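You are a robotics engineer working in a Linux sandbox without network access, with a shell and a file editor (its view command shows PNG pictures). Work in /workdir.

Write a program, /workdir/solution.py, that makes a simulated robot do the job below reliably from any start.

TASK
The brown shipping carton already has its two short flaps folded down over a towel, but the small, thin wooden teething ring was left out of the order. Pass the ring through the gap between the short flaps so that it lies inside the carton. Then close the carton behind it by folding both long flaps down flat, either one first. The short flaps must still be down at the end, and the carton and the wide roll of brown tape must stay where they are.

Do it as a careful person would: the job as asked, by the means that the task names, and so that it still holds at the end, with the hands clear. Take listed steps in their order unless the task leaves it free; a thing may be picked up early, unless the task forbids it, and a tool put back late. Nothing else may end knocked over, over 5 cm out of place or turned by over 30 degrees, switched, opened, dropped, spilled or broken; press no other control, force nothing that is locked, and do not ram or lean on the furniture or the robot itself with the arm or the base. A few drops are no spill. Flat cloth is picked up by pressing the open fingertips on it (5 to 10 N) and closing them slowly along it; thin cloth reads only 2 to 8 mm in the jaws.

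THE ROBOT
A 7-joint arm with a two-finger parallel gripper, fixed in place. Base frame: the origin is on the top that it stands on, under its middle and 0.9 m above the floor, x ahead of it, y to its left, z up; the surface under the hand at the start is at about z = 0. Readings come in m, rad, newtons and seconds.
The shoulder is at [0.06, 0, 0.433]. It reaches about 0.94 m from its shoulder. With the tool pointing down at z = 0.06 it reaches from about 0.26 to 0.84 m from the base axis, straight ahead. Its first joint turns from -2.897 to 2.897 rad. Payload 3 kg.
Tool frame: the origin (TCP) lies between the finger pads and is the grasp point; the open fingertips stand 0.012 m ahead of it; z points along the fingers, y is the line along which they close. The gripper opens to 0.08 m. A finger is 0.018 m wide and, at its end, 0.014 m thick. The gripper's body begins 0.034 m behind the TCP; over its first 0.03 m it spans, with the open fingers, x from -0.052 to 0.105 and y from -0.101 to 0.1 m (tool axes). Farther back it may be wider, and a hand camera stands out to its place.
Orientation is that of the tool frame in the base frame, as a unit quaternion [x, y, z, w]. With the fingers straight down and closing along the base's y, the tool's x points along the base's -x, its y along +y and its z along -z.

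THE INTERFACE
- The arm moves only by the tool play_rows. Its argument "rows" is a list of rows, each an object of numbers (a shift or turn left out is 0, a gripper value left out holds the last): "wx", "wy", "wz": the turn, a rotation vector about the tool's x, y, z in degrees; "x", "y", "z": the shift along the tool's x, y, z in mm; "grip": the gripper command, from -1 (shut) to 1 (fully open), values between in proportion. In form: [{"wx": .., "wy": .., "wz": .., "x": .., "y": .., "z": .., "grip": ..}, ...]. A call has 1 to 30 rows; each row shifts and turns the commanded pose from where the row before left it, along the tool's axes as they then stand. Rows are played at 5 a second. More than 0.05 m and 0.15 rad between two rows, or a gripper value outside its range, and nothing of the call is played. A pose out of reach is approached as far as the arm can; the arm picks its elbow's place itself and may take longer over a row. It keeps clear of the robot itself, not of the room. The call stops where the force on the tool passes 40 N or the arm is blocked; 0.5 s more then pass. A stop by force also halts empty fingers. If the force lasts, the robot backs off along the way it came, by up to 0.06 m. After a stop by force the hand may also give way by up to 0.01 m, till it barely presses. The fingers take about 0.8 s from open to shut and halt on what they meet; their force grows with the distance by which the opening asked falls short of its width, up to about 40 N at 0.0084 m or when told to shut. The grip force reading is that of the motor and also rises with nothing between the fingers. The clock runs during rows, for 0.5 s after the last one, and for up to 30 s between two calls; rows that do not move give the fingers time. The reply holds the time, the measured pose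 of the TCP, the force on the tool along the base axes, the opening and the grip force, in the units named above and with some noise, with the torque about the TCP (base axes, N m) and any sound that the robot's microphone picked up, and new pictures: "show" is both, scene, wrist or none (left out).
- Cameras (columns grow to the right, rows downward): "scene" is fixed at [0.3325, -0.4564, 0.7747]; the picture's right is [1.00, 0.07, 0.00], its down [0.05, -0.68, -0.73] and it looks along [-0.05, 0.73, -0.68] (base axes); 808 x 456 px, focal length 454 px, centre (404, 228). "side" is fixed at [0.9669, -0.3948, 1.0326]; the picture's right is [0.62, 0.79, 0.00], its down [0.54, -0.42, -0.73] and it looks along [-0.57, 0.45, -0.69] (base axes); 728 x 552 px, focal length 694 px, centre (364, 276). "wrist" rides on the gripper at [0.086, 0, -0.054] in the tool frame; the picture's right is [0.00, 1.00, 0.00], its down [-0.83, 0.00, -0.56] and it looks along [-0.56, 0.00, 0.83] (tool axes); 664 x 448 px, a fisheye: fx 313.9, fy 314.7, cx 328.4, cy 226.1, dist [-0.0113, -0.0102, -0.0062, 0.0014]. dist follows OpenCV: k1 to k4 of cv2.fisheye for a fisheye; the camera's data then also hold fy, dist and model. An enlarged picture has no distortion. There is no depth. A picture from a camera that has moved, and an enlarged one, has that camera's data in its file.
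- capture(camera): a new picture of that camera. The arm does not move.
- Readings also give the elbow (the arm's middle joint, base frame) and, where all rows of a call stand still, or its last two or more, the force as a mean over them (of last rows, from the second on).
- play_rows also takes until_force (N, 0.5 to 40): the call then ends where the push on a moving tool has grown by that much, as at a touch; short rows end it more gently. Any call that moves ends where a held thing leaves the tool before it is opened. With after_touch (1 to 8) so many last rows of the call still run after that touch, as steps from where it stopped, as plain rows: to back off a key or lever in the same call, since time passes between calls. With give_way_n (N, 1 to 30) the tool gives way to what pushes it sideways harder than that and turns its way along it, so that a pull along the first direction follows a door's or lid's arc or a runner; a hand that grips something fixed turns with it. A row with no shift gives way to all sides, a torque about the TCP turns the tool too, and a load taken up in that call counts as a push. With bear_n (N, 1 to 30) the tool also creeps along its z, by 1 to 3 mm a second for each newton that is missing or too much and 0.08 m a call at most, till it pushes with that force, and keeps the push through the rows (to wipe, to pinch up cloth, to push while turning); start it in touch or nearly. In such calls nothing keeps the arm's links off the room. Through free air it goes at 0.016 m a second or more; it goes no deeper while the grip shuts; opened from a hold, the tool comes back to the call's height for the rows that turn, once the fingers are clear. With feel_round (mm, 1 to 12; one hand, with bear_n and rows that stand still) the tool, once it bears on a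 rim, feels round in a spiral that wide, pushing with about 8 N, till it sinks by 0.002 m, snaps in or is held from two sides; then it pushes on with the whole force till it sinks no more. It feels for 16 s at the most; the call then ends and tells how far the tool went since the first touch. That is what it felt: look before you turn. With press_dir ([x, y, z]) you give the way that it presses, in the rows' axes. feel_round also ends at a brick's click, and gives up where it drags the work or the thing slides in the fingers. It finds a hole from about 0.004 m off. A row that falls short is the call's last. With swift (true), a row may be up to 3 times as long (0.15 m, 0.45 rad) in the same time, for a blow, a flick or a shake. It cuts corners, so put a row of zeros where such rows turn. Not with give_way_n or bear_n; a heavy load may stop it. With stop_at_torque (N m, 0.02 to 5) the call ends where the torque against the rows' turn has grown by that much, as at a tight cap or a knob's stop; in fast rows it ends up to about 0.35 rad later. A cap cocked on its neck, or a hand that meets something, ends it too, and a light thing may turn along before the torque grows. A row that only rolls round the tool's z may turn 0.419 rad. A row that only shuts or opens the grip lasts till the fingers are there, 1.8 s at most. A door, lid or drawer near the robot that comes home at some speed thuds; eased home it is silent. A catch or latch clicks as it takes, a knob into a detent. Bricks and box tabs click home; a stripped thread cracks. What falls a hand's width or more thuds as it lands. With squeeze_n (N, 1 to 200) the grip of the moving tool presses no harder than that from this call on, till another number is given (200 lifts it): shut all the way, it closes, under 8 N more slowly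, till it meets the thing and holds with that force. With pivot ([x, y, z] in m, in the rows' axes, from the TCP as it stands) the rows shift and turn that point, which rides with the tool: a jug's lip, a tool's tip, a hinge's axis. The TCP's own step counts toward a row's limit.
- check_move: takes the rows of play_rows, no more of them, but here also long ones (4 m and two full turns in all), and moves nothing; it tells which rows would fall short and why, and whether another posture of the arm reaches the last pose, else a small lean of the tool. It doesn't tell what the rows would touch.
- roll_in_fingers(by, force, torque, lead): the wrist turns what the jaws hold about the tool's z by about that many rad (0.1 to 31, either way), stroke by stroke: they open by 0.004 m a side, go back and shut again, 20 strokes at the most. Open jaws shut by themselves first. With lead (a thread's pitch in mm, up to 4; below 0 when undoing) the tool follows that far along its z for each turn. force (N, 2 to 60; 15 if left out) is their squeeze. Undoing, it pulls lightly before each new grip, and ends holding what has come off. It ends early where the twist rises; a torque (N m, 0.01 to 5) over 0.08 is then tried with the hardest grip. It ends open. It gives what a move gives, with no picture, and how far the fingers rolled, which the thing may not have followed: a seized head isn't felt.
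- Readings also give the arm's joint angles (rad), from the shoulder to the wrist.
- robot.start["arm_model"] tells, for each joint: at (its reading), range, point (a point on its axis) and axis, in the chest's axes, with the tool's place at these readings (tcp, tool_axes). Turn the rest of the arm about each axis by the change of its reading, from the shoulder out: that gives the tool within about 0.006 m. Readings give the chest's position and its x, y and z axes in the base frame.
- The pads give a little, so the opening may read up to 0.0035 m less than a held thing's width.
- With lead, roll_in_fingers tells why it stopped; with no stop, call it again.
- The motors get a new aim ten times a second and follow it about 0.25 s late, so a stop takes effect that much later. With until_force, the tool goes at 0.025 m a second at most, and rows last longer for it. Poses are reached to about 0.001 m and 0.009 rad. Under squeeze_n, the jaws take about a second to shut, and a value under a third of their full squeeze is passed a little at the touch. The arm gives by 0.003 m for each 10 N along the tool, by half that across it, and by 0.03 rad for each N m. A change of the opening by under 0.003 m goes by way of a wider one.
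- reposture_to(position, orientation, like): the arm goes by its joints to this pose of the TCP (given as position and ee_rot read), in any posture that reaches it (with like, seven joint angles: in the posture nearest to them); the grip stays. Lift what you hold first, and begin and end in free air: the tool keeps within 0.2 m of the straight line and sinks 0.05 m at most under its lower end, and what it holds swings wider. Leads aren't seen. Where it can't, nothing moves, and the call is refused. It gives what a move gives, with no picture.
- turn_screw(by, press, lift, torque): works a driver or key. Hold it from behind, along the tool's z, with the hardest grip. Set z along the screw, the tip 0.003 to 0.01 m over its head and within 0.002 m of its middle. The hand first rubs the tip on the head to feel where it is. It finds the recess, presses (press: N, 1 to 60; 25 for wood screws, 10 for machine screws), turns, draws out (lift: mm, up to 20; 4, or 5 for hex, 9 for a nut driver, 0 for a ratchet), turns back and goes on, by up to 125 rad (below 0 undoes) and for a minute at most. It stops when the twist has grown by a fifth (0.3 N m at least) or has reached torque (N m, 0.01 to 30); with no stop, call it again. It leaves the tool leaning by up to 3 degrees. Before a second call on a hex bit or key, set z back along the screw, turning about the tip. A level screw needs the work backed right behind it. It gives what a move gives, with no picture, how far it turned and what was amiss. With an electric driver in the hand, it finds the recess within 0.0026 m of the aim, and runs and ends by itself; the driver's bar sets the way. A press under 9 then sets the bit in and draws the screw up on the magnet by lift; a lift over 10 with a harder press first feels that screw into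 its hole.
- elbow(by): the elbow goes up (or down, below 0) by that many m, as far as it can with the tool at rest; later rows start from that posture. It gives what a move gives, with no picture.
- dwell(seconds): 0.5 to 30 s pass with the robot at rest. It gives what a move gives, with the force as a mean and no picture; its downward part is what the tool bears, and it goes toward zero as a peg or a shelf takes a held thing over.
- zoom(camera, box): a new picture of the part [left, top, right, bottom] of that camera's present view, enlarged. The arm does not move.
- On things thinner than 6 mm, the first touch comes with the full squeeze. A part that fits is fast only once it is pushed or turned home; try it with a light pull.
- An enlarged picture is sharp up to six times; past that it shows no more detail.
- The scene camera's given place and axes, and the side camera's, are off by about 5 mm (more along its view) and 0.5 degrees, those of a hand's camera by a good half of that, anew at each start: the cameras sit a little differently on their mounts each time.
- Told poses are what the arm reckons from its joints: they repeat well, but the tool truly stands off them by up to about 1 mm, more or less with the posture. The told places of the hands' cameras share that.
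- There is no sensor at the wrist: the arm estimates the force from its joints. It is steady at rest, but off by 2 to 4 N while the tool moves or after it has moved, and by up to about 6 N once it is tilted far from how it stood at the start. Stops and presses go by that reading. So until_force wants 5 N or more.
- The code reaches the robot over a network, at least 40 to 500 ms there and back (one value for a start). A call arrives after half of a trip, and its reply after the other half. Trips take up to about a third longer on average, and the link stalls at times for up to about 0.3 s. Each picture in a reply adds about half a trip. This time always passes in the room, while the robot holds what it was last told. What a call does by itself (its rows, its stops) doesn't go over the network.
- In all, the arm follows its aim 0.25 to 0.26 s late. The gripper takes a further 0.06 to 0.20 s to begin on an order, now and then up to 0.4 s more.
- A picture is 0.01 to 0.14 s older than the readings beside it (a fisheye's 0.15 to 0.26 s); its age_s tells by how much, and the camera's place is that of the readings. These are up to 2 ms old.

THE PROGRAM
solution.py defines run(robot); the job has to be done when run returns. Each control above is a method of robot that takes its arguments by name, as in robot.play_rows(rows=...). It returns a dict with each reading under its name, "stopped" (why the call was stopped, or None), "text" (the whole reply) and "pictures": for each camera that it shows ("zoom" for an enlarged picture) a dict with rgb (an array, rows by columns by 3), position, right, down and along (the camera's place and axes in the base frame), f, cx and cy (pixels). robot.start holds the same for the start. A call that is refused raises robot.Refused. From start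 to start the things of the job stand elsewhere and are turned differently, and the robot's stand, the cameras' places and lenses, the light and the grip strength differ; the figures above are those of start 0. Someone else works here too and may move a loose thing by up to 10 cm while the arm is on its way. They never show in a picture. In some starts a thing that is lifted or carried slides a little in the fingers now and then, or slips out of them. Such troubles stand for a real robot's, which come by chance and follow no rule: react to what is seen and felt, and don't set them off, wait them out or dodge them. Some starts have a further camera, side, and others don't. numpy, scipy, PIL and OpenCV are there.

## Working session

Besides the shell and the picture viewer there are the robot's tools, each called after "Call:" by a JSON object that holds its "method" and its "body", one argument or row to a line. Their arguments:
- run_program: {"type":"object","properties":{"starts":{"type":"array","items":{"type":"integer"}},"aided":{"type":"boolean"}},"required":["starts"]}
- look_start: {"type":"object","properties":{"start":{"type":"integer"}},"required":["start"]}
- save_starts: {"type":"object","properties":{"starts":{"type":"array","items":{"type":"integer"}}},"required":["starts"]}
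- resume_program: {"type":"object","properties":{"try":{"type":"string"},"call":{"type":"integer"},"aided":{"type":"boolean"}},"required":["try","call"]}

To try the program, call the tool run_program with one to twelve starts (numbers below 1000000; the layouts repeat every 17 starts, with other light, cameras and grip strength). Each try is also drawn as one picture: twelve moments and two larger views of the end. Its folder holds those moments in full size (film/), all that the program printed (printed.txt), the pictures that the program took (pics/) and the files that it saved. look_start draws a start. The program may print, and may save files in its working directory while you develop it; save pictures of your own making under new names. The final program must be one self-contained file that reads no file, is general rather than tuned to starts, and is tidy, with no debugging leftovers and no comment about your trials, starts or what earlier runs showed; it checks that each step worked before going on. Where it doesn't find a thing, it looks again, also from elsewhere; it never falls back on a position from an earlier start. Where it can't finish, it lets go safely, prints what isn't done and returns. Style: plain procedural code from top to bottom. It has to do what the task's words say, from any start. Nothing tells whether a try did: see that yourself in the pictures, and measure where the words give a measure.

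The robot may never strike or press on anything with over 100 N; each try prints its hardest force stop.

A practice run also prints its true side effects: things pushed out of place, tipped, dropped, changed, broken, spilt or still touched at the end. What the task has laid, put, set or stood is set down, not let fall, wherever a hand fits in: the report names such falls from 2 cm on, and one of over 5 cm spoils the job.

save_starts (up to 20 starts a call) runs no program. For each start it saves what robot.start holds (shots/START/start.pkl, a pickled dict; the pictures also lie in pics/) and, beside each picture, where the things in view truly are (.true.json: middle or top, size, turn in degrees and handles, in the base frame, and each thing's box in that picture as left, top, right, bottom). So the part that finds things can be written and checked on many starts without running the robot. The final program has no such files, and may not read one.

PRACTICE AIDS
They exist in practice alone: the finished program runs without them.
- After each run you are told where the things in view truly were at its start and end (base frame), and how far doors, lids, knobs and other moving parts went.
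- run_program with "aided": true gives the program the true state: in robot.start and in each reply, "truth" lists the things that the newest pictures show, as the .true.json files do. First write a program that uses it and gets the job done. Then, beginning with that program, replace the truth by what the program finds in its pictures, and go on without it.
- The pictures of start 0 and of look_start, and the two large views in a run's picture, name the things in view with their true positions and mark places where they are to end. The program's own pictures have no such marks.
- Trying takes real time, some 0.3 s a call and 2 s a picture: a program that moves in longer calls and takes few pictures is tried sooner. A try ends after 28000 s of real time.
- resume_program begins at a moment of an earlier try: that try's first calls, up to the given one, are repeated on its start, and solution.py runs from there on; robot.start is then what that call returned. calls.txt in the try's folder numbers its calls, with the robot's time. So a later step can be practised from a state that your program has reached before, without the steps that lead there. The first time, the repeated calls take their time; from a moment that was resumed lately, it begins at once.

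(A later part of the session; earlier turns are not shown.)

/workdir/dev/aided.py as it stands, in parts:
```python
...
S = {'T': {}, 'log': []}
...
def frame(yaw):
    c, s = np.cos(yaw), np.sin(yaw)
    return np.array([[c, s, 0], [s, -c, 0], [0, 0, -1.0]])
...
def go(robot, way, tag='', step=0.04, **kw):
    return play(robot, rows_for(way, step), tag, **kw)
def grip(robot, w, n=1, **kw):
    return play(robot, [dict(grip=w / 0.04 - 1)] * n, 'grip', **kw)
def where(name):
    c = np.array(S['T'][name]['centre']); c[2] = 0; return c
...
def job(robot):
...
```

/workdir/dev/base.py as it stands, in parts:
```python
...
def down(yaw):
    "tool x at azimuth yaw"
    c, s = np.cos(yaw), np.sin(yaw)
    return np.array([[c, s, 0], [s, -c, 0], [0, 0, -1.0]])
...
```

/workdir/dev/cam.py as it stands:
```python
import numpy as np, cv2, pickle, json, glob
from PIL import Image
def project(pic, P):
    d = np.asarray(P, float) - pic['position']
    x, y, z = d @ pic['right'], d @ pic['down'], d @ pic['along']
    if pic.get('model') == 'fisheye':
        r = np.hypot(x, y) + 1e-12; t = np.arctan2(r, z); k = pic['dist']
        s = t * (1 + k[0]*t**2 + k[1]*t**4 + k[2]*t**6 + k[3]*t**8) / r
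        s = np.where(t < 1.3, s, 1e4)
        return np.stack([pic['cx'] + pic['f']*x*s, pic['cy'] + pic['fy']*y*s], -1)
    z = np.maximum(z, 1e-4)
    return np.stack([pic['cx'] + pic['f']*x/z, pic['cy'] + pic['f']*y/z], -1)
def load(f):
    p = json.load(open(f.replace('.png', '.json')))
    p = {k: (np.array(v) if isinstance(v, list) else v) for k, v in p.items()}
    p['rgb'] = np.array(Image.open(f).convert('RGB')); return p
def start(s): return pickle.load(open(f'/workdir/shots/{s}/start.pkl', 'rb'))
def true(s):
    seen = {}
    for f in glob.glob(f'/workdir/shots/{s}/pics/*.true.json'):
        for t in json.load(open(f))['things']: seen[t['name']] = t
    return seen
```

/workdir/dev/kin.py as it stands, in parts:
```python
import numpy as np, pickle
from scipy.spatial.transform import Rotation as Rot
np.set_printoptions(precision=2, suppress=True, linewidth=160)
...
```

View /tmp/a.png

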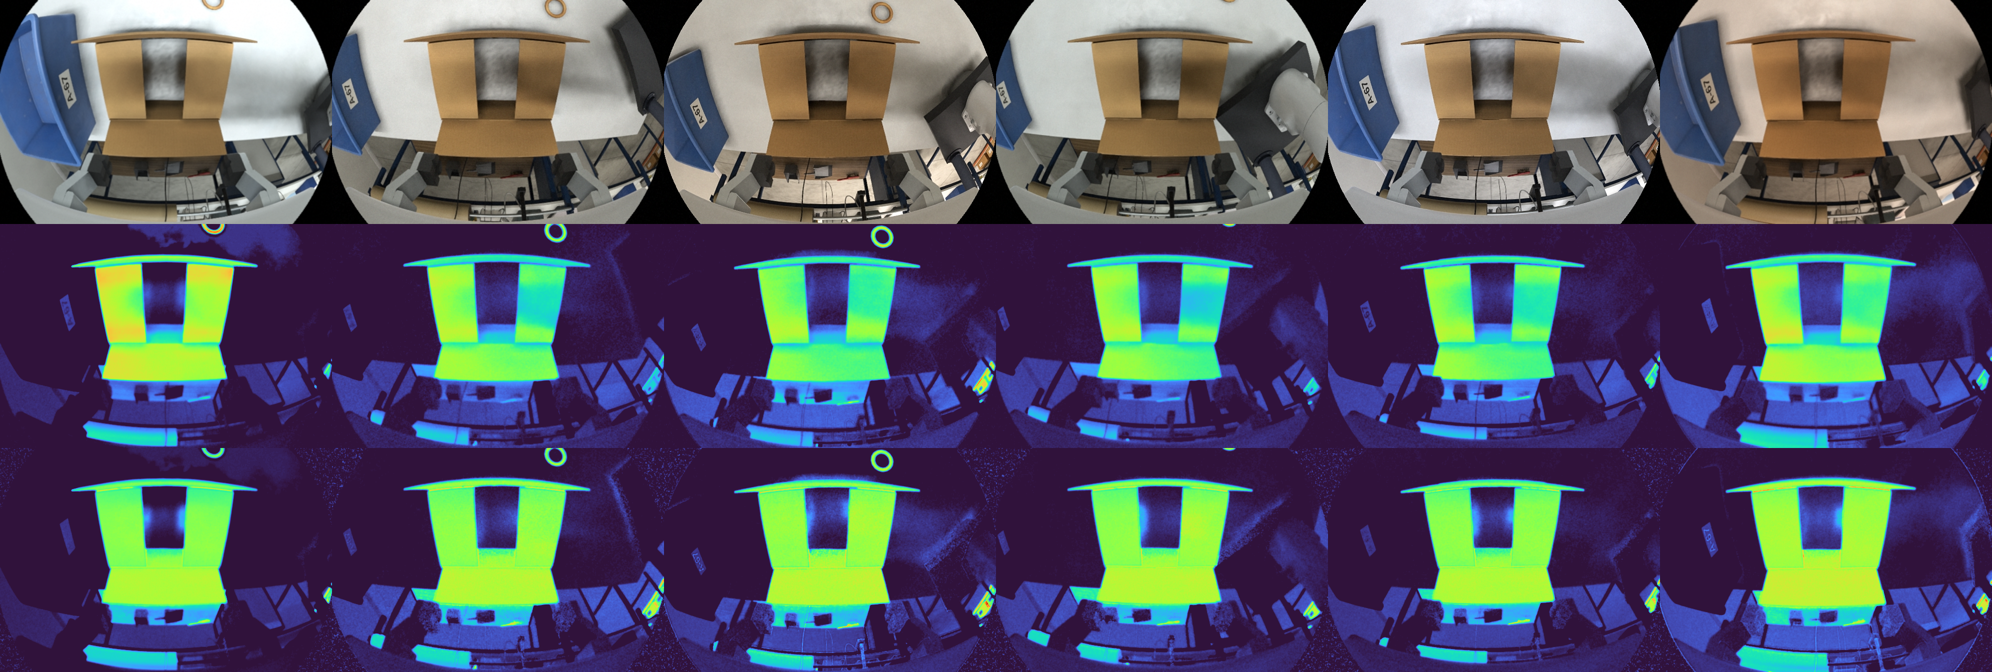

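```bash
cd /workdir/dev; cat > p0_head.py <<'EOF'
"""Put the teething ring into the carton, then fold both long flaps down.

Lengths are in metres and angles in radians, in the robot's base frame.
A carton is the array [x, y, yaw, left flap angle, right flap angle]; its own
axes are u along its length, v to the left of that, and z. A flap is shut at 0.
"""
import cv2
import numpy as np
from scipy.spatial.transform import Rotation

UP = np.array([0.0, 0.0, 1.0])

# The things of the job.
HALF_LENGTH, HALF_WIDTH, HEIGHT, CARD = 0.135, 0.095, 0.113, 0.003
HALF_GAP, TOWEL_TOP = 0.043, 0.060
HINGE_V, HINGE_Z, FLAP_LENGTH, FLAP_HALF_WIDTH = 0.0935, 0.115, 0.091, 0.134
RING_RADIUS, RING_TUBE = 0.025, 0.005
EOF
cat > p1_see.py <<'EOF'


# ---------------------------------------------------------------- pictures

def prepare(picture):
    """A picture with white-balanced maps of how brown and how blue each pixel is."""
    rgb = cv2.GaussianBlur(picture["rgb"].astype(np.float32), (0, 0), 0.7)
    pixels = rgb[::4, ::4].reshape(-1, 3)
    low, high = pixels.min(1), pixels.max(1)
    grey = pixels[(low > 0.68 * high) & (high < 250) & (low > 40)]
    if len(grey) > 50:
        rgb *= 200 / np.median(grey[grey.sum(1) >= np.median(grey.sum(1))], 0)
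    warm = rgb[..., 0] - rgb[..., 2]
    return dict(picture, warm=warm, light=rgb.mean(2),
                tint=warm / (rgb[..., 0] + rgb[..., 2] + 30))


def project(view, points):
    """Pixels of points; those behind the camera or outside the lens land far off."""
    d = points - view["position"]
    x, y, z = d @ view["right"], d @ view["down"], d @ view["along"]
    r = np.hypot(x, y) + 1e-9
    angle = np.arctan2(r, z)
    if view.get("model") == "fisheye":
        bent = angle * np.polyval([*view["dist"][::-1], 1], angle ** 2)
    else:
        bent = np.tan(np.minimum(angle, 1.2))
    scale = np.where(angle < 1.0, bent, 1e3) / r
    return np.stack([view["cx"] + view["f"] * x * scale,
                     view["cy"] + view.get("fy", view["f"]) * y * scale], -1)


def sample(view, name, points):
    """The named map where the points appear, NaN where they are out of view."""
    at = project(view, points)
    return map_coordinates(view[name], [at[..., 1], at[..., 0]], order=1, cval=np.nan)


def brown(view, points):
    """1 where a point appears card- or wood-coloured, 0 where not, NaN if unseen."""
    return np.clip((sample(view, "tint", points) - 0.12) / 0.14, 0, 1)


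def level_grid(centre, reach, step, height):
    ticks = np.arange(-reach, reach + step / 2, step)
    x, y = np.meshgrid(centre[0] + ticks, centre[1] + ticks)
    return np.stack([x, y, np.full_like(x, height)], -1)


def unit(vectors):
    return vectors / np.linalg.norm(vectors, axis=-1, keepdims=True)


# -------------------------------------------------------------- the carton

def carton_axes(carton):
    c, s = np.cos(carton[2]), np.sin(carton[2])
    return np.array([[c, s, 0], [-s, c, 0], [0, 0, 1]])


def on_carton(carton, point):
    """From the carton's own axes to the base frame."""
    return np.asarray(point) @ carton_axes(carton) + [carton[0], carton[1], 0]


def in_carton(carton, point):
    """From the base frame to the carton's own axes."""
    return (np.asarray(point) - [carton[0], carton[1], 0]) @ carton_axes(carton).T


def carton_boxes(carton):
    """Walls, flaps and (last) the towel, each as (middle, axes as rows, half sizes)."""
    half, level, parts = CARD / 2, np.eye(3), []
    for side, angle in zip((1, -1), carton[3:]):
        along = np.array([0, -side * np.cos(angle), np.sin(angle)])
        parts += [
            ([0, side * (HALF_WIDTH - half), HEIGHT / 2], level, [HALF_LENGTH, half, HEIGHT / 2]),
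            ([side * (HALF_LENGTH - half), 0, HEIGHT / 2], level, [half, HALF_WIDTH, HEIGHT / 2]),
            ([side * (HALF_LENGTH + HALF_GAP) / 2, 0, HEIGHT - half], level,
             [(HALF_LENGTH - HALF_GAP) / 2, HALF_WIDTH, half]),
            ([0, side * HINGE_V, HINGE_Z] + along * FLAP_LENGTH / 2,
             np.array([level[0], along, np.cross(level[0], along)]),
             [FLAP_HALF_WIDTH, FLAP_LENGTH / 2, half])]
    parts.append(([0, 0, TOWEL_TOP / 2], level, [0.119, 0.088, TOWEL_TOP / 2]))
    return [(on_carton(carton, middle), axes @ carton_axes(carton), np.array(size))
            for middle, axes, size in parts]


def ray_depths(eye, points, boxes):
    """Where the rays from the eye (0) through the points (1) enter each box."""
    depths = []
    for middle, axes, size in boxes:
        start, way = axes @ (eye - middle), (points - eye) @ axes.T + 1e-12
        a, b = (-size - start) / way, (size - start) / way
        enter, leave = np.minimum(a, b).max(-1), np.maximum(a, b).min(-1)
        depths.append(np.where((enter < leave) & (leave > 0), enter, np.inf))
    return np.array(depths)


def shows_card(view, carton, points):
    """Whether the camera should see card in the direction of each point."""
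    depths = ray_depths(view["position"], points, carton_boxes(carton))
    return depths[:-1].min(0) < depths[-1]


def carton_edges(carton):
    """Points along the edges that can border on something other than card, and their directions."""
    lines = []
    for a, angle in zip((1, -1), carton[3:]):
        u, v = a * HALF_LENGTH, a * HALF_WIDTH
        hinge = np.array([0, a * HINGE_V, HINGE_Z])
        rim = hinge + FLAP_LENGTH * np.array([0, -a * np.cos(angle), np.sin(angle)])
        wide = np.array([FLAP_HALF_WIDTH, 0, 0])
        lines += [([a * HALF_GAP, -v, HEIGHT], [a * HALF_GAP, v, HEIGHT]),
                  ([u, -v, HEIGHT], [u, v, HEIGHT]), ([u, -v, 0], [u, v, 0]), ([-u, v, 0], [u, v, 0]),
                  ([u, v, 0], [u, v, HEIGHT]), ([u, -v, 0], [u, -v, HEIGHT]),
                  ([-u, v, HEIGHT], [u, v, HEIGHT]), (rim - wide, rim + wide),
                  (hinge - wide, rim - wide), (hinge + wide, rim + wide)]
    lines = on_carton(carton, np.array(lines, float))
    spans = lines[:, 1] - lines[:, 0]
    shares = np.linspace(0.06, 0.94, 20)
    points = lines[:, :1] + shares[:, None] * spans[:, None]
    return points.reshape(-1, 3), np.repeat(spans, len(shares), 0)


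def search_carton(views):
    """Rough places of an open carton, the likeliest first."""
    step, reach = 0.01, 1.1
    planes = []
    for height in (0.02, HEIGHT, 0.19):
        grid = level_grid((0, 0), reach, step, height)
        planes.append(sum(np.nan_to_num(2 * brown(view, grid) - 1) for view in views))
    patch = level_grid((0, 0), 0.22, step, 0)
    yaws = np.radians(np.arange(0, 180, 5))
    scores = []
    for yaw in yaws:
        u, v, _ = np.abs(np.moveaxis(in_carton([0, 0, yaw], patch), -1, 0))
        outside = np.maximum(u - HALF_LENGTH, v - HALF_WIDTH)
        beyond_ends = (u > HALF_LENGTH + 0.01) & (u < HALF_LENGTH + 0.06) & (v < HALF_WIDTH + 0.02)
        shapes = [((outside < 0) & (outside > -0.03), (outside > 0.01) & (outside < 0.05)),
                  ((outside < 0) & (u > HALF_GAP), beyond_ends),
                  ((u < HALF_LENGTH) & (np.abs(v - 0.108) < 0.008), beyond_ends & (v > 0.08))]
        scores.append(sum(
            cv2.filter2D(plane, -1, card / card.sum() - 0.7 * free / free.sum())
            for plane, (card, free) in zip(planes, shapes)))
    scores = np.array(scores)
    radius = np.hypot(grid[..., 0], grid[..., 1])
    scores[:, (radius < 0.25) | (radius > 0.92)] = -np.inf
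    found = []
    for _ in range(3):
        k, row, column = np.unravel_index(scores.argmax(), scores.shape)
        found.append(np.array([*grid[row, column, :2], yaws[k], 1.75, 1.75]))
        scores[:, np.linalg.norm(grid - grid[row, column], axis=-1) < 0.2] = -np.inf
    return found


def match_edges(view, carton, reach):
    """Look across each outline point for the step from card to no card.

    Returns which edge points are on an outline, their outward directions,
    how far out the step lies, and whether it is a clear one.
    """
    points, spans = carton_edges(carton)
    out = unit(np.cross(spans, points - view["position"]))
    plus, minus = (shows_card(view, carton, points + d * out) for d in (0.004, -0.004))
    out[plus] *= -1
    offsets = np.arange(-reach - 0.002, reach + 0.00201, 0.0005)
    profile = sample(view, "warm", points[:, None] + offsets[:, None] * out[:, None])
    use = (plus != minus) & np.isfinite(profile).all(1)
    drop = gaussian_filter1d(-profile[use], 1.5, axis=1, order=1)[:, 3:-3]
    offsets = offsets[3:-3]
    peak = (drop * (1 - 0.4 * (offsets / reach) ** 2)).argmax(1)
    near = np.abs(np.arange(len(offsets)) - peak[:, None]) <= 2
    weight = np.maximum(drop, 1e-6) ** 2 * near
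    return use, out[use], weight @ offsets / weight.sum(1), (drop * near).sum(1) > 12


def scan_flaps(view, carton):
    """The carton with each long flap at the angle that explains the picture best."""
    carton = carton.copy()
    points = level_grid(carton, 0.3, 0.006, HEIGHT).reshape(-1, 3)
    seen = np.nan_to_num(2 * brown(view, points) - 1)
    angles = np.radians(np.arange(0, 166, 5))
    for flap in (3, 4, 3):
        scores = []
        for angle in angles:
            carton[flap] = angle
            scores.append(seen[shows_card(view, carton, points)].sum())
        carton[flap] = angles[np.argmax(scores)]
    return carton


def fit_edges(view, carton, reaches):
    """Move the carton and its long flaps until their outlines lie on the picture's."""
    carton = carton.copy()
    damping = np.diag([0.1, 0.1, 0.02, 0.01, 0.01]) ** 2
    for reach in reaches:
        use, out, miss, clear = match_edges(view, carton, reach)
        points = carton_edges(carton)[0][use]
        slopes = np.stack([((carton_edges(carton + d)[0][use] - points) * out).sum(1) / 1e-4
                           for d in 1e-4 * np.eye(5)], 1)
        change = np.zeros(5)
        for _ in range(8):
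            weight = clear / (1 + ((miss - slopes @ change) / (reach / 4)) ** 2)
            change = np.linalg.solve(slopes.T * weight @ slopes + damping, slopes.T * weight @ miss)
        carton += change
    return carton


def fit_carton(view, guess):
    """The carton as one picture shows it, or None if the outline does not fit."""
    carton = fit_edges(view, guess, (0.025, 0.015, 0.01))
    carton = fit_edges(view, scan_flaps(view, carton), (0.012, 0.008, 0.005, 0.005))
    _, _, miss, clear = match_edges(view, carton, 0.006)
    good = clear & (np.abs(miss) < 0.003)
    return carton if good.sum() > 50 and good.mean() > 0.6 else None


# ---------------------------------------------------------------- the ring

def circle(count):
    angles = np.arange(count) * 2 * np.pi / count
    return np.stack([np.cos(angles), np.sin(angles), np.zeros(count)], 1)


def search_ring(view, centre, reach, height):
    """The most ring-like place on a level plane, and its score (1 at best)."""
    step = 0.002
    grid = level_grid(centre, reach + 0.05, step, height)
    seen = brown(view, grid)
    radius = np.linalg.norm(level_grid((0, 0), 0.05, step, 0), axis=-1)

    def mean(zone, unseen):
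        return cv2.filter2D(np.nan_to_num(seen, nan=unseen), -1, zone / zone.sum())

    score = (mean(np.abs(radius - RING_RADIUS) < 0.003, 0.0) - mean(radius < 0.012, 1.0)
             - mean((radius > 0.037) & (radius < 0.046), 0.5))
    score[np.linalg.norm(grid[..., :2] - centre[:2], axis=-1) > reach] = -1
    best = np.unravel_index(score.argmax(), score.shape)
    return grid[best], score[best]


def fit_ring(view, ring):
    """Centre the ring on the middle line of its tube, leaving out hidden stretches."""
    spokes = circle(48)
    offsets = np.linspace(-0.012, 0.012, 49)
    for _ in range(3):
        seen = brown(view, ring + spokes[:, None] * (RING_RADIUS + offsets)[:, None])
        width = seen.sum(1) * (offsets[1] - offsets[0])
        use = (width > 1.4 * RING_TUBE) & (seen[:, 0] < 0.5) & (seen[:, -1] < 0.5)
        if use.sum() < 16:
            break
        miss = seen[use] @ offsets / seen[use].sum(1)
        slopes = np.column_stack([spokes[use, :2], np.ones(use.sum())])
        ring = ring + np.linalg.lstsq(slopes, miss, rcond=None)[0] * [1, 1, 0]
    return ring
EOF
sed -i 's/^from scipy.spatial.transform import Rotation/from scipy.ndimage import gaussian_filter1d, map_coordinates\nfrom scipy.spatial.transform import Rotation/' p0_head.py
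cat p0_head.py p1_see.py > see.py
cat > t1.py <<'EOF'
from see import *
import cam, pickle, time
np.set_printoptions(precision=1, suppress=True, linewidth=160)
for s in range(17):
    st = cam.start(s); T = cam.true(s)
    c = np.array(T['shipping carton']['centre']); g = np.array(T['wooden teething ring']['centre'])
    V = {k: prepare(p) for k, p in st['pictures'].items()}
    out = f'{s:2d} '
    for names in (['scene'], ['side'], ['scene', 'wrist'], ['scene', 'side', 'wrist']):
        f = search_carton([V[n] for n in names])[0]
        out += f'| {np.linalg.norm(f[:2]-c[:2])*1000:4.0f} {np.degrees(f[2]):4.0f} '
    for n in V:
        r, sc = search_ring(V[n], np.zeros(2), 0.9, 0.005)
        out += f'|| {n} {np.linalg.norm(r[:2]-g[:2])*1000:4.0f} {sc:.2f} '
    print(out)
EOF
time python3 t1.py
cat > t2.py <<'EOF'
from see import *
import cam, pickle, time
np.set_printoptions(precision=1, suppress=True, linewidth=160)
for s in range(1, 9):
    L = pickle.load(open(f'../runs/004_start{s}/log.pkl', 'rb'))
    out = ''
    for tag, r in L:
        if tag not in ('survey', 'check', 'partly', 'folded'): continue
        T = {t['name']: t for t in r['truth']}
        c = T['shipping carton']
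        tr = np.array([*c['centre'][:2], np.radians(c['yaw'] + 180), np.radians(T['shipping carton front long flap']['now']), np.radians(T['shipping carton back long flap']['now'])])
        v = prepare(r['pictures']['wrist'])
        t0 = time.time()
        guess = search_carton([v])[0] if tag == 'survey' else prev
        f = fit_carton(v, guess)
        if f is None: print(s, tag, 'NONE', np.degrees(tr[3:])); prev = tr; continue
        prev = f
        _, _, miss, clear = match_edges(v, f, 0.006); good = clear & (np.abs(miss) < 0.003)
        print(s, tag, 'uv', in_carton(tr, [*f[:2], 0])[:2]*1000, 'yaw,flaps', np.degrees(f[2:] - tr[2:]), 'true', np.degrees(tr[3:]), good.sum(), round(good.mean(), 2), 'miss', round(np.median(miss[good])*1000, 1), round(time.time() - t0, 1))
EOF
python3 t2.py
```

```text
 0 |   24   15 |    9   45 |    8   50 |    8   50 || scene   15 0.90 || wrist    8 0.47 || side    1 0.95 
 1 |    8   45 |    2   45 |    2   45 |    2   45 || scene   11 0.95 || wrist  496 0.23 || side    3 1.00 
 2 |   22   40 |    2   45 |    8   45 |    2   45 || scene   18 0.99 || wrist    3 0.62 || side   17 0.98 
 3 |   15   50 |   15   45 |    7   50 |    7   45 || scene    8 1.00 || wrist    2 0.94 || side    9 0.46 
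 4 |    2   50 |    8   45 |    2   45 |    2   45 || scene    6 0.96 || wrist    3 0.97 || side    0 0.57 
 5 |    8   45 |   21   40 |    4   45 |    8   40 || scene    6 0.94 || wrist  237 0.16 || side    5 0.95 
 6 |    1   45 |   19   45 |    1   45 |   13   45 || scene    3 0.87 || wrist    6 0.89 || side    8 0.95 
 7 |   15   45 |    7   45 |    6   45 |    7   45 || scene   20 0.99 || wrist    4 0.92 || side    4 1.00 
 8 |    2   45 |    2   45 |    2   45 |    2   45 || scene   11 0.98 || wrist    2 0.98 || side    8 1.00 
 9 |   22   45 |   12   50 |    8   45 |    8   50 || scene   31 0.77 || wrist    3 0.97 || side    3 1.00 
10 |   11   40 |    1   45 |   11   40 |   11   40 || scene   10 0.99 || wrist    1 0.98 || side    3 0.99 
11 |   24   25 |    8   50 |    8   40 |    8   45 || scene    7 0.99 || wrist    6 0.18 || side    8 1.00 
12 |    4   45 |    4   45 |   11   45 |    4   45 || scene    5 0.98 || wrist  707 0.19 || side    6 0.90 
13 |    6   45 |    6   40 |    6   45 |    6   45 || scene    5 1.00 || wrist  246 0.19 || side    5 0.95 
14 |    8   45 |    8   50 |    8   45 |    8   45 || scene    2 0.97 || wrist    4 0.98 || side    5 1.00 
15 |    9   45 |   15   45 |    2   45 |    2   45 || scene   10 0.99 || wrist    7 0.93 || side    3 0.98 
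16 |   11   40 |    9   45 |    2   45 |    2   45 || scene    9 0.77 || wrist    5 0.63 || side    3 1.00 
1 survey uv [1.1 0.2] yaw,flaps [0.3 3.  0.7] true [104. 100.] 204 0.94 miss 0.5 1.4
1 check uv [-4.1  2.5] yaw,flaps [ 0.2 -1.   3.6] true [104.1 119.9] 183 0.92 miss -0.5 1.0
1 partly uv [-2.8  4.9] yaw,flaps [0.1 1.1 6.6] true [103.9 143. ] 174 0.87 miss -0.5 0.9
1 folded uv [-2.6  4.1] yaw,flaps [0.1 0.9 6.6] true [103.9 143. ] 176 0.88 miss -0.5 0.9
1 partly uv [-1.6  3.5] yaw,flaps [-0.1  5.9 11.8] true [139.2 143. ] 163 0.96 miss -0.5 0.9
1 folded uv [-1.8  3.6] yaw,flaps [-0.2  7.4 12.4] true [139.2 143. ] 162 0.96 miss -0.5 0.9
2 survey uv [-1.2 -4.4] yaw,flaps [ 0.3  5.3 -0.5] true [104. 100.] 197 0.91 miss 0.5 1.4
2 check uv [-1.4 -0.7] yaw,flaps [-0.1  3.3  2.1] true [104. 100.] 183 0.94 miss -0.5 0.9
2 partly uv [-3.8 -4.1] yaw,flaps [-0.1  4.7 -4.5] true [104.    8.3] 201 0.91 miss 0.0 0.9
2 folded uv [-2.5 -2.8] yaw,flaps [-0.1  4.4  0.9] true [104.1  -0. ] 210 0.95 miss 0.0 0.9
2 partly uv [-2.9 -3.5] yaw,flaps [-0.  -5.5 -1.4] true [ 3.8 -0. ] 201 1.0 miss -0.0 0.9
2 folded uv [-3.6 -4. ] yaw,flaps [ 0.  -2.  -1.2] true [-0. -0.] 201 1.0 miss -0.0 0.9
3 survey uv [-1.3  4. ] yaw,flaps [0.3 7.7 1.7] true [104. 100.] 196 0.88 miss 0.0 1.4
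3 check uv [-4.7  2.5] yaw,flaps [ 0.1 -3.6 -0.5] true [104.   96.6] 130 0.64 miss -0.0 0.9
3 partly uv [-2.4  2.6] yaw,flaps [  0.1   7.8 -10.8] true [104.   15.1] 176 0.8 miss -0.0 0.9
3 folded uv [-2.3  3.3] yaw,flaps [ 0.2 -4.6 -6. ] true [104.  -0.] 156 0.7 miss -0.0 0.9
3 partly uv [-2.4  2.6] yaw,flaps [  0.2 -10.8  -5.5] true [ 6.9 -0. ] 193 0.9 miss -1.0 0.9
3 folded uv [-2.3  2.3] yaw,flaps [ 0.3 -5.9 -5.3] true [-0. -0.] 208 0.95 miss -0.6 0.9
4 survey uv [0.5 1.4] yaw,flaps [0.4 6.  0.8] true [104. 100.] 190 0.87 miss 0.5 1.4
4 check uv [ -3.8 -94.7] yaw,flaps [  -1.1   72.3 -162.9] true [111.  163.1] 120 0.77 miss -0.1 0.9
4 partly uv [ -3.  -93.3] yaw,flaps [  -1.    71.1 -162.5] true [111.  163.1] 116 0.75 miss -0.0 0.9
4 folded uv [ -1.4 -92.8] yaw,flaps [  -1.1   72.  -163.5] true [111.  163.1] 115 0.74 miss -0.0 0.9
4 partly uv [ -2.5 -72. ] yaw,flaps [  -0.5   41.8 -165.9] true [141.7 163.1] 111 0.75 miss -0.0 0.9
4 folded uv [ -2.9 -97.5] yaw,flaps [  -0.6   40.7 -164.2] true [141.7 163.1] 106 0.78 miss -0.0 0.9
5 survey uv [0.2 1. ] yaw,flaps [ 0.1 -1.7  1. ] true [104. 100.] 186 0.85 miss 0.1 1.4
5 check uv [-0.9 -1. ] yaw,flaps [-0.3  3.6 -0.7] true [104.1  85.4] 208 0.9 miss -0.0 0.9
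5 partly uv [-1.4  1.9] yaw,flaps [-0.3  5.8 -8.6] true [104.1  19.3] 178 0.86 miss -0.5 0.9
5 folded uv [0.6 1.8] yaw,flaps [-0.1 -2.5 -3.9] true [104.1  -0. ] 179 0.81 miss -0.5 0.9
5 partly uv [-0.2  0.6] yaw,flaps [-0.2 -7.9 -2.9] true [ 7.7 -0. ] 206 0.96 miss -0.5 0.9
5 folded uv [0.4 0.8] yaw,flaps [-0.2 -3.8 -3.8] true [-0. -0.] 212 1.0 miss -0.5 0.9
6 survey uv [1.3 1.8] yaw,flaps [ 0.8 -3.2  0.7] true [104. 100.] 148 0.68 miss 0.1 1.3
6 check uv [-4.1 -1. ] yaw,flaps [0.  3.9 2. ] true [104. 100.] 174 0.9 miss -0.0 0.9
6 partly uv [-4.5 -1. ] yaw,flaps [ 0.1  6.3 -6.7] true [104.   18.4] 182 0.88 miss -0.5 1.0
6 folded uv [-3.9  0. ] yaw,flaps [ 0.2  6.  -1. ] true [104.1  -0. ] 198 0.89 miss -0.1 1.0
6 partly uv [-4.3 -2.4] yaw,flaps [ 0.2 -7.7 -2.3] true [ 7.5 -0. ] 207 0.97 miss -0.1 0.9
6 folded uv [-4.2 -2.8] yaw,flaps [ 0.  -4.  -3.3] true [-0. -0.] 202 1.0 miss -0.5 0.9
7 survey uv [4. 3.] yaw,flaps [-0.1  5.2  1.6] true [104. 100.] 202 0.91 miss 0.0 1.4
7 check uv [1.1 2.7] yaw,flaps [-0.8  2.1  4.5] true [104.1 136.7] 179 0.97 miss 0.4 1.0
7 partly uv [1.4 5.4] yaw,flaps [-0.5 -0.9  5.8] true [104.1 136.7] 164 0.89 miss -0.5 1.0
7 folded uv [0.6 6.1] yaw,flaps [-0.6 -0.5  5.7] true [104.1 136.7] 171 0.93 miss -0.5 1.0
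7 partly uv [2.1 1.7] yaw,flaps [-0.7 -2.9  5. ] true [ 28.1 136.8] 169 0.92 miss -0.1 1.0
7 folded uv [3.4 0.9] yaw,flaps [-0.7 -2.5  3.8] true [ -0.  136.9] 169 0.97 miss -0.5 1.0
8 survey uv [ 6.8 -6.8] yaw,flaps [ 0.6  9.4 -6.9] true [104. 100.] 173 0.77 miss 0.5 1.4
8 check NONE [104. 100.]
8 partly uv [ 0.6 -4.3] yaw,flaps [-0.1  9.7  1.6] true [104.   10.9] 158 0.76 miss 0.0 0.9
8 folded uv [ 2.4 -4.6] yaw,flaps [0. 8. 5.] true [104.1  -0. ] 211 0.95 miss 0.5 0.9
8 partly uv [ 2.  -7.4] yaw,flaps [ 0.  16.2  5.5] true [39.8 -0. ] 167 0.84 miss 0.1 0.9
8 folded uv [ 3.6 -5.5] yaw,flaps [-0.1  1.   1.5] true [-0. -0.] 201 1.0 miss 0.4 0.9
real	0m42.502s
user	0m41.157s
sys	0m1.197s
```

```bash
cd /workdir; sed '/^def run/,$d' dev/aided.py | sed "s/^    print(tag, 't'.*$//" > solution.py; cat >> solution.py <<'EOF'
def snap(robot, tag):
    robot.dwell(seconds=0.5)
    r = robot.capture(camera='wrist')
    S['log'].append((tag, dict(r, **{k: S['r'][k] for k in ('position', 'ee_rot', 'opening', 'joint angles')})))
    return r
def run(robot):
    S['r'] = robot.start
    S['T'] = {t['name']: t for t in robot.start['truth']}
    c = where('shipping carton'); ring = where('wooden teething ring')
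    u = np.array([1, 1, 0]) / 2**.5; v = np.array([1, -1, 0]) / 2**.5
    Y = np.radians(-45); R = frame(Y)
    go(robot, [(c + 0.35*Z + 0.04*v, Y)], 'moving', show='wrist'); r = snap(robot, 'survey')
    go(robot, [(c + 0.30*Z + 0.0*v, Y)]); snap(robot, 'v2')
    go(robot, [(c + 0.25*Z - 0.026*v, Y)]); snap(robot, 'v3')
    grip(robot, 0.011)
    go(robot, [(c + 0.15*Z - 0.026*v, Y)]); snap(robot, 'v4')
    go(robot, [(c + 0.33*Z - 0.026*v, Y), (c + 0.33*Z - 0.04*v, Y + np.pi*0.999 - 2*np.pi)]); snap(robot, 'opposite')
    grip(robot, 0.036)
    go(robot, [(ring + 0.33*Z + 0.06*v, Y)]); snap(robot, 'overview')
    q = np.array(S['r']['joint angles']); like = q + np.array([-0.6, 0, 0.6, 0, 0, 0, 0])
    r0 = S['r']
    S['r'] = robot.reposture_to(position=list(r0['position']), orientation=list(r0['ee_rot']), like=[float(x) for x in like])
    S['log'].append(('reposture', dict(S['r'], like=like, before=q)))
    robot.dwell(seconds=3); S['log'].append(('dwell', robot.dwell(seconds=1)))
    go(robot, [(ring + 0.25*Z + 0.06*v, Y)]); S['log'].append(('after', S['r']))
    pickle.dump(S['log'], open('log.pkl', 'wb'))
EOF
```

```text
(no output)
```

Call:
{"method": "run_program", "body": {
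  "starts": [9,10,11,12,13,15],
  "aided": true
}}

```text
start 9: the program ran to its end; ended at 45 s after 24 calls; force stops 0; side effects: none; picture: runs/005_start9/film.png
truly, at the start (base frame, m): wooden teething ring middle [0.479, 0.011, 0.005], turned -31.0 degrees; shipping carton middle [0.352, 0.352, 0.057], turned -135.0 degrees; shipping carton front long flap middle [0.278, 0.426, 0.159], turned to 104.0 degrees (shut 0.0, open 165.0); shipping carton back long flap middle [0.424, 0.281, 0.16], turned to 100.0 degrees (shut 0.0, open 165.0); parcel tape roll middle [0.614, 0.161, 0.024], turned -135.0 degrees
truly, at the end (base frame, m): wooden teething ring middle [0.479, 0.011, 0.005], turned -31.0 degrees; shipping carton middle [0.352, 0.352, 0.057], turned -135.0 degrees; shipping carton front long flap middle [0.278, 0.426, 0.159], turned to 104.0 degrees (shut 0.0, open 165.0); shipping carton back long flap middle [0.424, 0.281, 0.16], turned to 100.0 degrees (shut 0.0, open 165.0); parcel tape roll middle [0.614, 0.161, 0.024], turned -135.0 degrees; shipping carton second short flap middle [0.29, 0.29, 0.112], turned to -0.0 degrees (shut 0.0, open 165.0)
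truly, parts that move: shipping carton front long flap turns from 0 (shut) to 165 (open) degrees: 104 at the start, 104 to 104 on the way, 104 at the end; shipping carton back long flap turns from 0 (shut) to 165 (open) degrees: 100 at the start, 100 to 100 on the way, 100 at the end; shipping carton second short flap turns from 0 (shut) to 165 (open) degrees: -0 at the start, -0 to -0 on the way, -0 at the end; shipping carton first short flap turns from 0 (shut) to 165 (open) degrees: -0 at the start, -0 to -0 on the way, -0 at the end

start 10: the program ran to its end; ended at 39 s after 24 calls; force stops 0; side effects: none; picture: runs/005_start10/film.png
truly, at the start (base frame, m): wooden teething ring middle [0.509, 0.311, 0.005], turned 145.0 degrees; shipping carton middle [0.47, 0.541, 0.057], turned -135.0 degrees; shipping carton front long flap middle [0.396, 0.615, 0.159], turned to 104.0 degrees (shut 0.0, open 165.0); shipping carton back long flap middle [0.542, 0.469, 0.16], turned to 100.0 degrees (shut 0.0, open 165.0)
truly, at the end (base frame, m): wooden teething ring middle [0.509, 0.311, 0.005], turned 145.0 degrees; shipping carton middle [0.47, 0.541, 0.057], turned -135.0 degrees; shipping carton front long flap middle [0.396, 0.615, 0.159], turned to 104.0 degrees (shut 0.0, open 165.0); shipping carton back long flap middle [0.542, 0.469, 0.16], turned to 100.0 degrees (shut 0.0, open 165.0); shipping carton second short flap middle [0.408, 0.478, 0.112], turned to -0.0 degrees (shut 0.0, open 165.0); parcel tape roll middle [0.732, 0.35, 0.024], turned -135.0 degrees; folded hand towel middle [0.47, 0.541, 0.033], turned -135.0 degrees; shipping carton first short flap middle [0.533, 0.603, 0.112], turned to -0.0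 degrees (shut 0.0, open 165.0)
truly, parts that move: shipping carton front long flap turns from 0 (shut) to 165 (open) degrees: 104 at the start, 104 to 104 on the way, 104 at the end; shipping carton back long flap turns from 0 (shut) to 165 (open) degrees: 100 at the start, 100 to 100 on the way, 100 at the end; shipping carton second short flap turns from 0 (shut) to 165 (open) degrees: -0 at the start, -0 to -0 on the way, -0 at the end; shipping carton first short flap turns from 0 (shut) to 165 (open) degrees: -0 at the start, -0 to -0 on the way, -0 at the end

start 11: the program ran to its end; ended at 37 s after 24 calls; force stops 0; side effects: none; picture: runs/005_start11/film.png
truly, at the start (base frame, m): wooden teething ring middle [0.38, 0.094, 0.005], turned 173.0 degrees; shipping carton middle [0.327, 0.327, 0.057], turned -135.0 degrees; shipping carton front long flap middle [0.253, 0.401, 0.159], turned to 104.0 degrees (shut 0.0, open 165.0); shipping carton back long flap middle [0.399, 0.256, 0.16], turned to 100.0 degrees (shut 0.0, open 165.0); shipping carton second short flap middle [0.265, 0.265, 0.112], turned to -0.0 degrees (shut 0.0, open 165.0); shipping carton first short flap middle [0.39, 0.39, 0.112], turned to -0.0 degrees (shut 0.0, open 165.0); folded hand towel middle [0.327, 0.327, 0.033], turned -135.0 degrees
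truly, at the end (base frame, m): wooden teething ring middle [0.38, 0.094, 0.005], turned 173.0 degrees; shipping carton middle [0.327, 0.327, 0.057], turned -135.0 degrees; shipping carton front long flap middle [0.253, 0.401, 0.159], turned to 104.0 degrees (shut 0.0, open 165.0); shipping carton back long flap middle [0.399, 0.256, 0.16], turned to 100.0 degrees (shut 0.0, open 165.0); parcel tape roll middle [0.589, 0.137, 0.024], turned -135.0 degrees; shipping carton second short flap middle [0.265, 0.265, 0.112], turned to -0.0 degrees (shut 0.0, open 165.0); folded hand towel middle [0.327, 0.327, 0.033], turned -135.0 degrees; shipping carton first short flap middle [0.39, 0.39, 0.112], turned to -0.0 degrees (shut 0.0, open 165.0)
truly, parts that move: shipping carton front long flap turns from 0 (shut) to 165 (open) degrees: 104 at the start, 104 to 104 on the way, 104 at the end; shipping carton back long flap turns from 0 (shut) to 165 (open) degrees: 100 at the start, 100 to 100 on the way, 100 at the end; shipping carton second short flap turns from 0 (shut) to 165 (open) degrees: -0 at the start, -0 to -0 on the way, -0 at the end; shipping carton first short flap turns from 0 (shut) to 165 (open) degrees: -0 at the start, -0 to -0 on the way, -0 at the end

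start 12: the program ran to its end; ended at 38 s after 24 calls; force stops 0; side effects: none; picture: runs/005_start12/film.png
truly, at the start (base frame, m): wooden teething ring middle [0.629, 0.181, 0.005], turned 160.0 degrees; shipping carton middle [0.447, 0.518, 0.057], turned -135.0 degrees; shipping carton front long flap middle [0.373, 0.592, 0.159], turned to 104.0 degrees (shut 0.0, open 165.0); shipping carton back long flap middle [0.518, 0.446, 0.16], turned to 100.0 degrees (shut 0.0, open 165.0)
truly, at the end (base frame, m): wooden teething ring middle [0.629, 0.181, 0.005], turned 160.0 degrees; shipping carton middle [0.447, 0.518, 0.057], turned -135.0 degrees; shipping carton front long flap middle [0.373, 0.592, 0.159], turned to 104.0 degrees (shut 0.0, open 165.0); shipping carton back long flap middle [0.518, 0.446, 0.16], turned to 100.0 degrees (shut 0.0, open 165.0); parcel tape roll middle [0.708, 0.327, 0.024], turned -135.0 degrees; shipping carton second short flap middle [0.384, 0.455, 0.112], turned to -0.0 degrees (shut 0.0, open 165.0)
truly, parts that move: shipping carton front long flap turns from 0 (shut) to 165 (open) degrees: 104 at the start, 104 to 104 on the way, 104 at the end; shipping carton back long flap turns from 0 (shut) to 165 (open) degrees: 100 at the start, 100 to 100 on the way, 100 at the end; shipping carton first short flap turns from 0 (shut) to 165 (open) degrees: -0 at the start, -0 to -0 on the way, -0 at the end; shipping carton second short flap turns from 0 (shut) to 165 (open) degrees: -0 at the start, -0 to -0 on the way, -0 at the end

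start 13: the program ran to its end; ended at 40 s after 24 calls; force stops 0; side effects: none; picture: runs/005_start13/film.png
truly, at the start (base frame, m): wooden teething ring middle [0.573, 0.048, 0.005], turned -154.0 degrees; shipping carton middle [0.405, 0.373, 0.057], turned -135.0 degrees; shipping carton front long flap middle [0.331, 0.447, 0.159], turned to 104.0 degrees (shut 0.0, open 165.0); shipping carton back long flap middle [0.477, 0.301, 0.16], turned to 100.0 degrees (shut 0.0, open 165.0); shipping carton second short flap middle [0.343, 0.31, 0.112], turned to -0.0 degrees (shut 0.0, open 165.0); shipping carton first short flap middle [0.468, 0.435, 0.112], turned to -0.0 degrees (shut 0.0, open 165.0); folded hand towel middle [0.405, 0.373, 0.033], turned -135.0 degrees
truly, at the end (base frame, m): wooden teething ring middle [0.573, 0.048, 0.005], turned -154.0 degrees; shipping carton middle [0.405, 0.373, 0.057], turned -135.0 degrees; shipping carton front long flap middle [0.331, 0.447, 0.159], turned to 104.0 degrees (shut 0.0, open 165.0); shipping carton back long flap middle [0.477, 0.301, 0.16], turned to 100.0 degrees (shut 0.0, open 165.0); parcel tape roll middle [0.667, 0.182, 0.024], turned -135.0 degrees; shipping carton second short flap middle [0.343, 0.31, 0.112], turned to -0.0 degrees (shut 0.0, open 165.0)
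truly, parts that move: shipping carton front long flap turns from 0 (shut) to 165 (open) degrees: 104 at the start, 104 to 104 on the way, 104 at the end; shipping carton back long flap turns from 0 (shut) to 165 (open) degrees: 100 at the start, 100 to 100 on the way, 100 at the end; shipping carton second short flap turns from 0 (shut) to 165 (open) degrees: -0 at the start, -0 to -0 on the way, -0 at the end; shipping carton first short flap turns from 0 (shut) to 165 (open) degrees: -0 at the start, -0 to -0 on the way, -0 at the end

start 15: the program ran to its end; ended at 38 s after 24 calls; force stops 0; side effects: none; picture: runs/005_start15/film.png
truly, at the start (base frame, m): wooden teething ring middle [0.566, 0.086, 0.005], turned 131.0 degrees; shipping carton middle [0.378, 0.471, 0.057], turned -135.0 degrees; shipping carton front long flap middle [0.304, 0.545, 0.159], turned to 104.0 degrees (shut 0.0, open 165.0); shipping carton back long flap middle [0.449, 0.399, 0.16], turned to 100.0 degrees (shut 0.0, open 165.0); shipping carton second short flap middle [0.315, 0.409, 0.112], turned to -0.0 degrees (shut 0.0, open 165.0); parcel tape roll middle [0.639, 0.28, 0.024], turned -135.0 degrees
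truly, at the end (base frame, m): wooden teething ring middle [0.566, 0.086, 0.005], turned 131.0 degrees; shipping carton middle [0.378, 0.471, 0.057], turned -135.0 degrees; shipping carton front long flap middle [0.304, 0.545, 0.159], turned to 104.0 degrees (shut 0.0, open 165.0); shipping carton back long flap middle [0.449, 0.399, 0.16], turned to 100.0 degrees (shut 0.0, open 165.0); parcel tape roll middle [0.639, 0.28, 0.024], turned -135.0 degrees
truly, parts that move: shipping carton front long flap turns from 0 (shut) to 165 (open) degrees: 104 at the start, 104 to 104 on the way, 104 at the end; shipping carton back long flap turns from 0 (shut) to 165 (open) degrees: 100 at the start, 100 to 100 on the way, 100 at the end; shipping carton second short flap turns from 0 (shut) to 165 (open) degrees: -0 at the start, -0 to -0 on the way, -0 at the end; shipping carton first short flap turns from 0 (shut) to 165 (open) degrees: -0 at the start, -0 to -0 on the way, -0 at the end; paper stop slides from -500 (shut) to 500 (open) mm: 0 at the start, 0 to 0 on the way, 0 at the end
```

```bash
cd /workdir/dev; cat > t3.py <<'EOF'
import see
from see import *
import cam, pickle, time
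from scipy.optimize import least_squares
np.set_printoptions(precision=2, suppress=True, linewidth=160)
starts = (9, 10, 11, 12, 13, 15); data = []
for s in starts:
    L = dict(pickle.load(open(f'../runs/005_start{s}/log.pkl', 'rb')))
    c = cam.true(s)['shipping carton']['centre']
    tr = np.array([*c[:2], np.pi/4, np.radians(104), np.radians(100)])
    print(s, 'before', L['reposture']['before'], 'got', np.array(L['reposture']['joint angles']), 'dwell', np.array(L['dwell']['joint angles']), 'after', np.array(L['after']['joint angles']))
    for tag in ('survey', 'v2', 'v3', 'v4', 'opposite'):
        data.append((starts.index(s), tag, prepare(L[tag]['pictures']['wrist']), tr))
names = ['HALF_LENGTH', 'HALF_WIDTH', 'HEIGHT', 'HALF_GAP', 'HINGE_V', 'HINGE_Z', 'FLAP_LENGTH', 'FLAP_HALF_WIDTH']
d0 = np.array([getattr(see, n) for n in names])
def adj(v, e):
    B = np.array([v['right'], v['down'], v['along']]); B2 = Rotation.from_rotvec(e[3:]).as_matrix() @ B
    return dict(v, position=v['position'] + e[:3] @ B, right=B2[0], down=B2[1], along=B2[2], cx=v['cx'] + x_pix[0], cy=v['cy'] + x_pix[1])
def setd(x):
    for n, a in zip(names, d0 + x[:8]): setattr(see, n, a)
x_pix = [0, 0]
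x = np.zeros(8 + 6*len(starts))
for reach in (0.008, 0.005, 0.004):
    setd(x); M = []
    for i, tag, v, tr in data:
        va = adj(v, x[8 + 6*i:14 + 6*i])
        use, out, miss, clear = match_edges(va, tr, reach)
        P = carton_edges(tr)[0][use]
        a = project(va, P + miss[:, None]*out); n = unit(project(va, P + (miss[:, None] + 1e-4)*out) - a)
        M.append((use, clear, a, n))
    def res(x):
        setd(x); r = []
        for (i, tag, v, tr), (use, clear, a, n) in zip(data, M):
            r.append((((project(adj(v, x[8 + 6*i:14 + 6*i]), carton_edges(tr)[0][use]) - a)*n).sum(1))[clear])
        return np.concatenate(r + [x[:8]*100])
    f = least_squares(res, x, loss='cauchy', f_scale=0.7, x_scale=1e-3, max_nfev=15); x = f.x
    print('med px', np.median(np.abs(f.fun)), len(f.fun))
print(dict(zip(names, np.round(d0 + x[:8], 4))))
E = x[8:].reshape(-1, 6); print(np.column_stack([E[:, :3]*1000, np.degrees(E[:, 3:])]))
pickle.dump(E, open('E.pkl', 'wb'))
setd(x); ims = []
for i, tag, v, tr in data[5:10]:
    va = adj(v, E[i]); use, out, miss, clear = match_edges(va, tr, 0.004)
    im = v['rgb'].copy()
    for p, ok in zip(project(va, carton_edges(tr)[0][use]), clear): cv2.circle(im, tuple(np.round(p).astype(int)), 1, (0, 255, 0) if ok else (255, 0, 0), -1)
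    ims.append(im)
ims.append(ims[0]*0)
cam.Image.fromarray(np.vstack([np.hstack(ims[:3]), np.hstack(ims[3:])])).save('/tmp/a.png')
EOF
time python3 t3.py
```

```text
9 before [ 0.41 -0.12 -0.48  2.48 -0.07  0.77 -2.38] got [-0.13 -0.1   0.07  2.48  0.02  0.76 -2.44] dwell [-0.13 -0.1   0.07  2.48  0.02  0.76 -2.44] after [-0.13  0.07  0.06  2.52  0.    0.55 -2.43]
10 before [ 0.32  0.16  0.18  2.14 -0.03  0.85 -1.84] got [-0.19  0.2   0.71  2.14 -0.18  0.86 -1.74] dwell [-0.19  0.2   0.71  2.14 -0.17  0.86 -1.74] after [-0.12  0.37  0.63  2.18 -0.34  0.69 -1.62]
11 before [ 1.22 -0.83 -1.12  2.71 -0.85  1.07 -1.58] got [ 0.9  -0.55 -0.81  2.75 -0.52  0.86 -1.83] dwell [ 0.9  -0.55 -0.81  2.75 -0.52  0.86 -1.83] after [ 1.01 -0.28 -0.97  2.81 -0.46  0.54 -1.89]
12 before [ 0.63  0.37 -0.45  1.88  0.19  0.93 -2.27] got [ 0.11  0.34  0.12  1.88 -0.05  0.92 -2.11] dwell [ 0.12  0.34  0.12  1.88 -0.05  0.92 -2.11] after [ 0.12  0.46  0.11  1.92 -0.07  0.76 -2.09]
13 before [ 0.46  0.15 -0.46  2.17  0.09  0.84 -2.4 ] got [-0.02  0.14  0.03  2.17 -0.01  0.84 -2.33] dwell [-0.02  0.14  0.03  2.17 -0.01  0.84 -2.33] after [-0.03  0.29  0.04  2.2  -0.01  0.66 -2.34]
15 before [ 0.55  0.15 -0.48  2.18  0.09  0.84 -2.34] got [ 0.01  0.13  0.07  2.18 -0.02  0.84 -2.26] dwell [ 0.01  0.13  0.07  2.18 -0.02  0.84 -2.27] after [ 0.01  0.28  0.07  2.22 -0.02  0.65 -2.26]
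med px 0.32674122821468987 4742
med px 0.33659601896685 4741
med px 0.2829198838471992 4737
{'HALF_LENGTH': np.float64(0.1343), 'HALF_WIDTH': np.float64(0.0929), 'HEIGHT': np.float64(0.1483), 'HALF_GAP': np.float64(0.0417), 'HINGE_V': np.float64(0.0928), 'HINGE_Z': np.float64(0.1506), 'FLAP_LENGTH': np.float64(0.0917), 'FLAP_HALF_WIDTH': np.float64(0.1305)}
[[ -0.7   19.64 -26.74   0.07   0.04   0.46]
 [ -0.78  18.27 -29.54   0.36  -0.1    0.1 ]
 [  4.53  21.42 -32.03   0.13   0.09  -0.19]
 [  2.44  19.3  -28.24  -0.06  -0.15   0.02]
 [ -0.65  20.1  -28.65   0.03   0.11   0.15]
 [  2.64  19.88 -28.56   0.32  -0.15  -0.11]]
real	0m7.524s
user	0m11.423s
sys	0m0.196s
```

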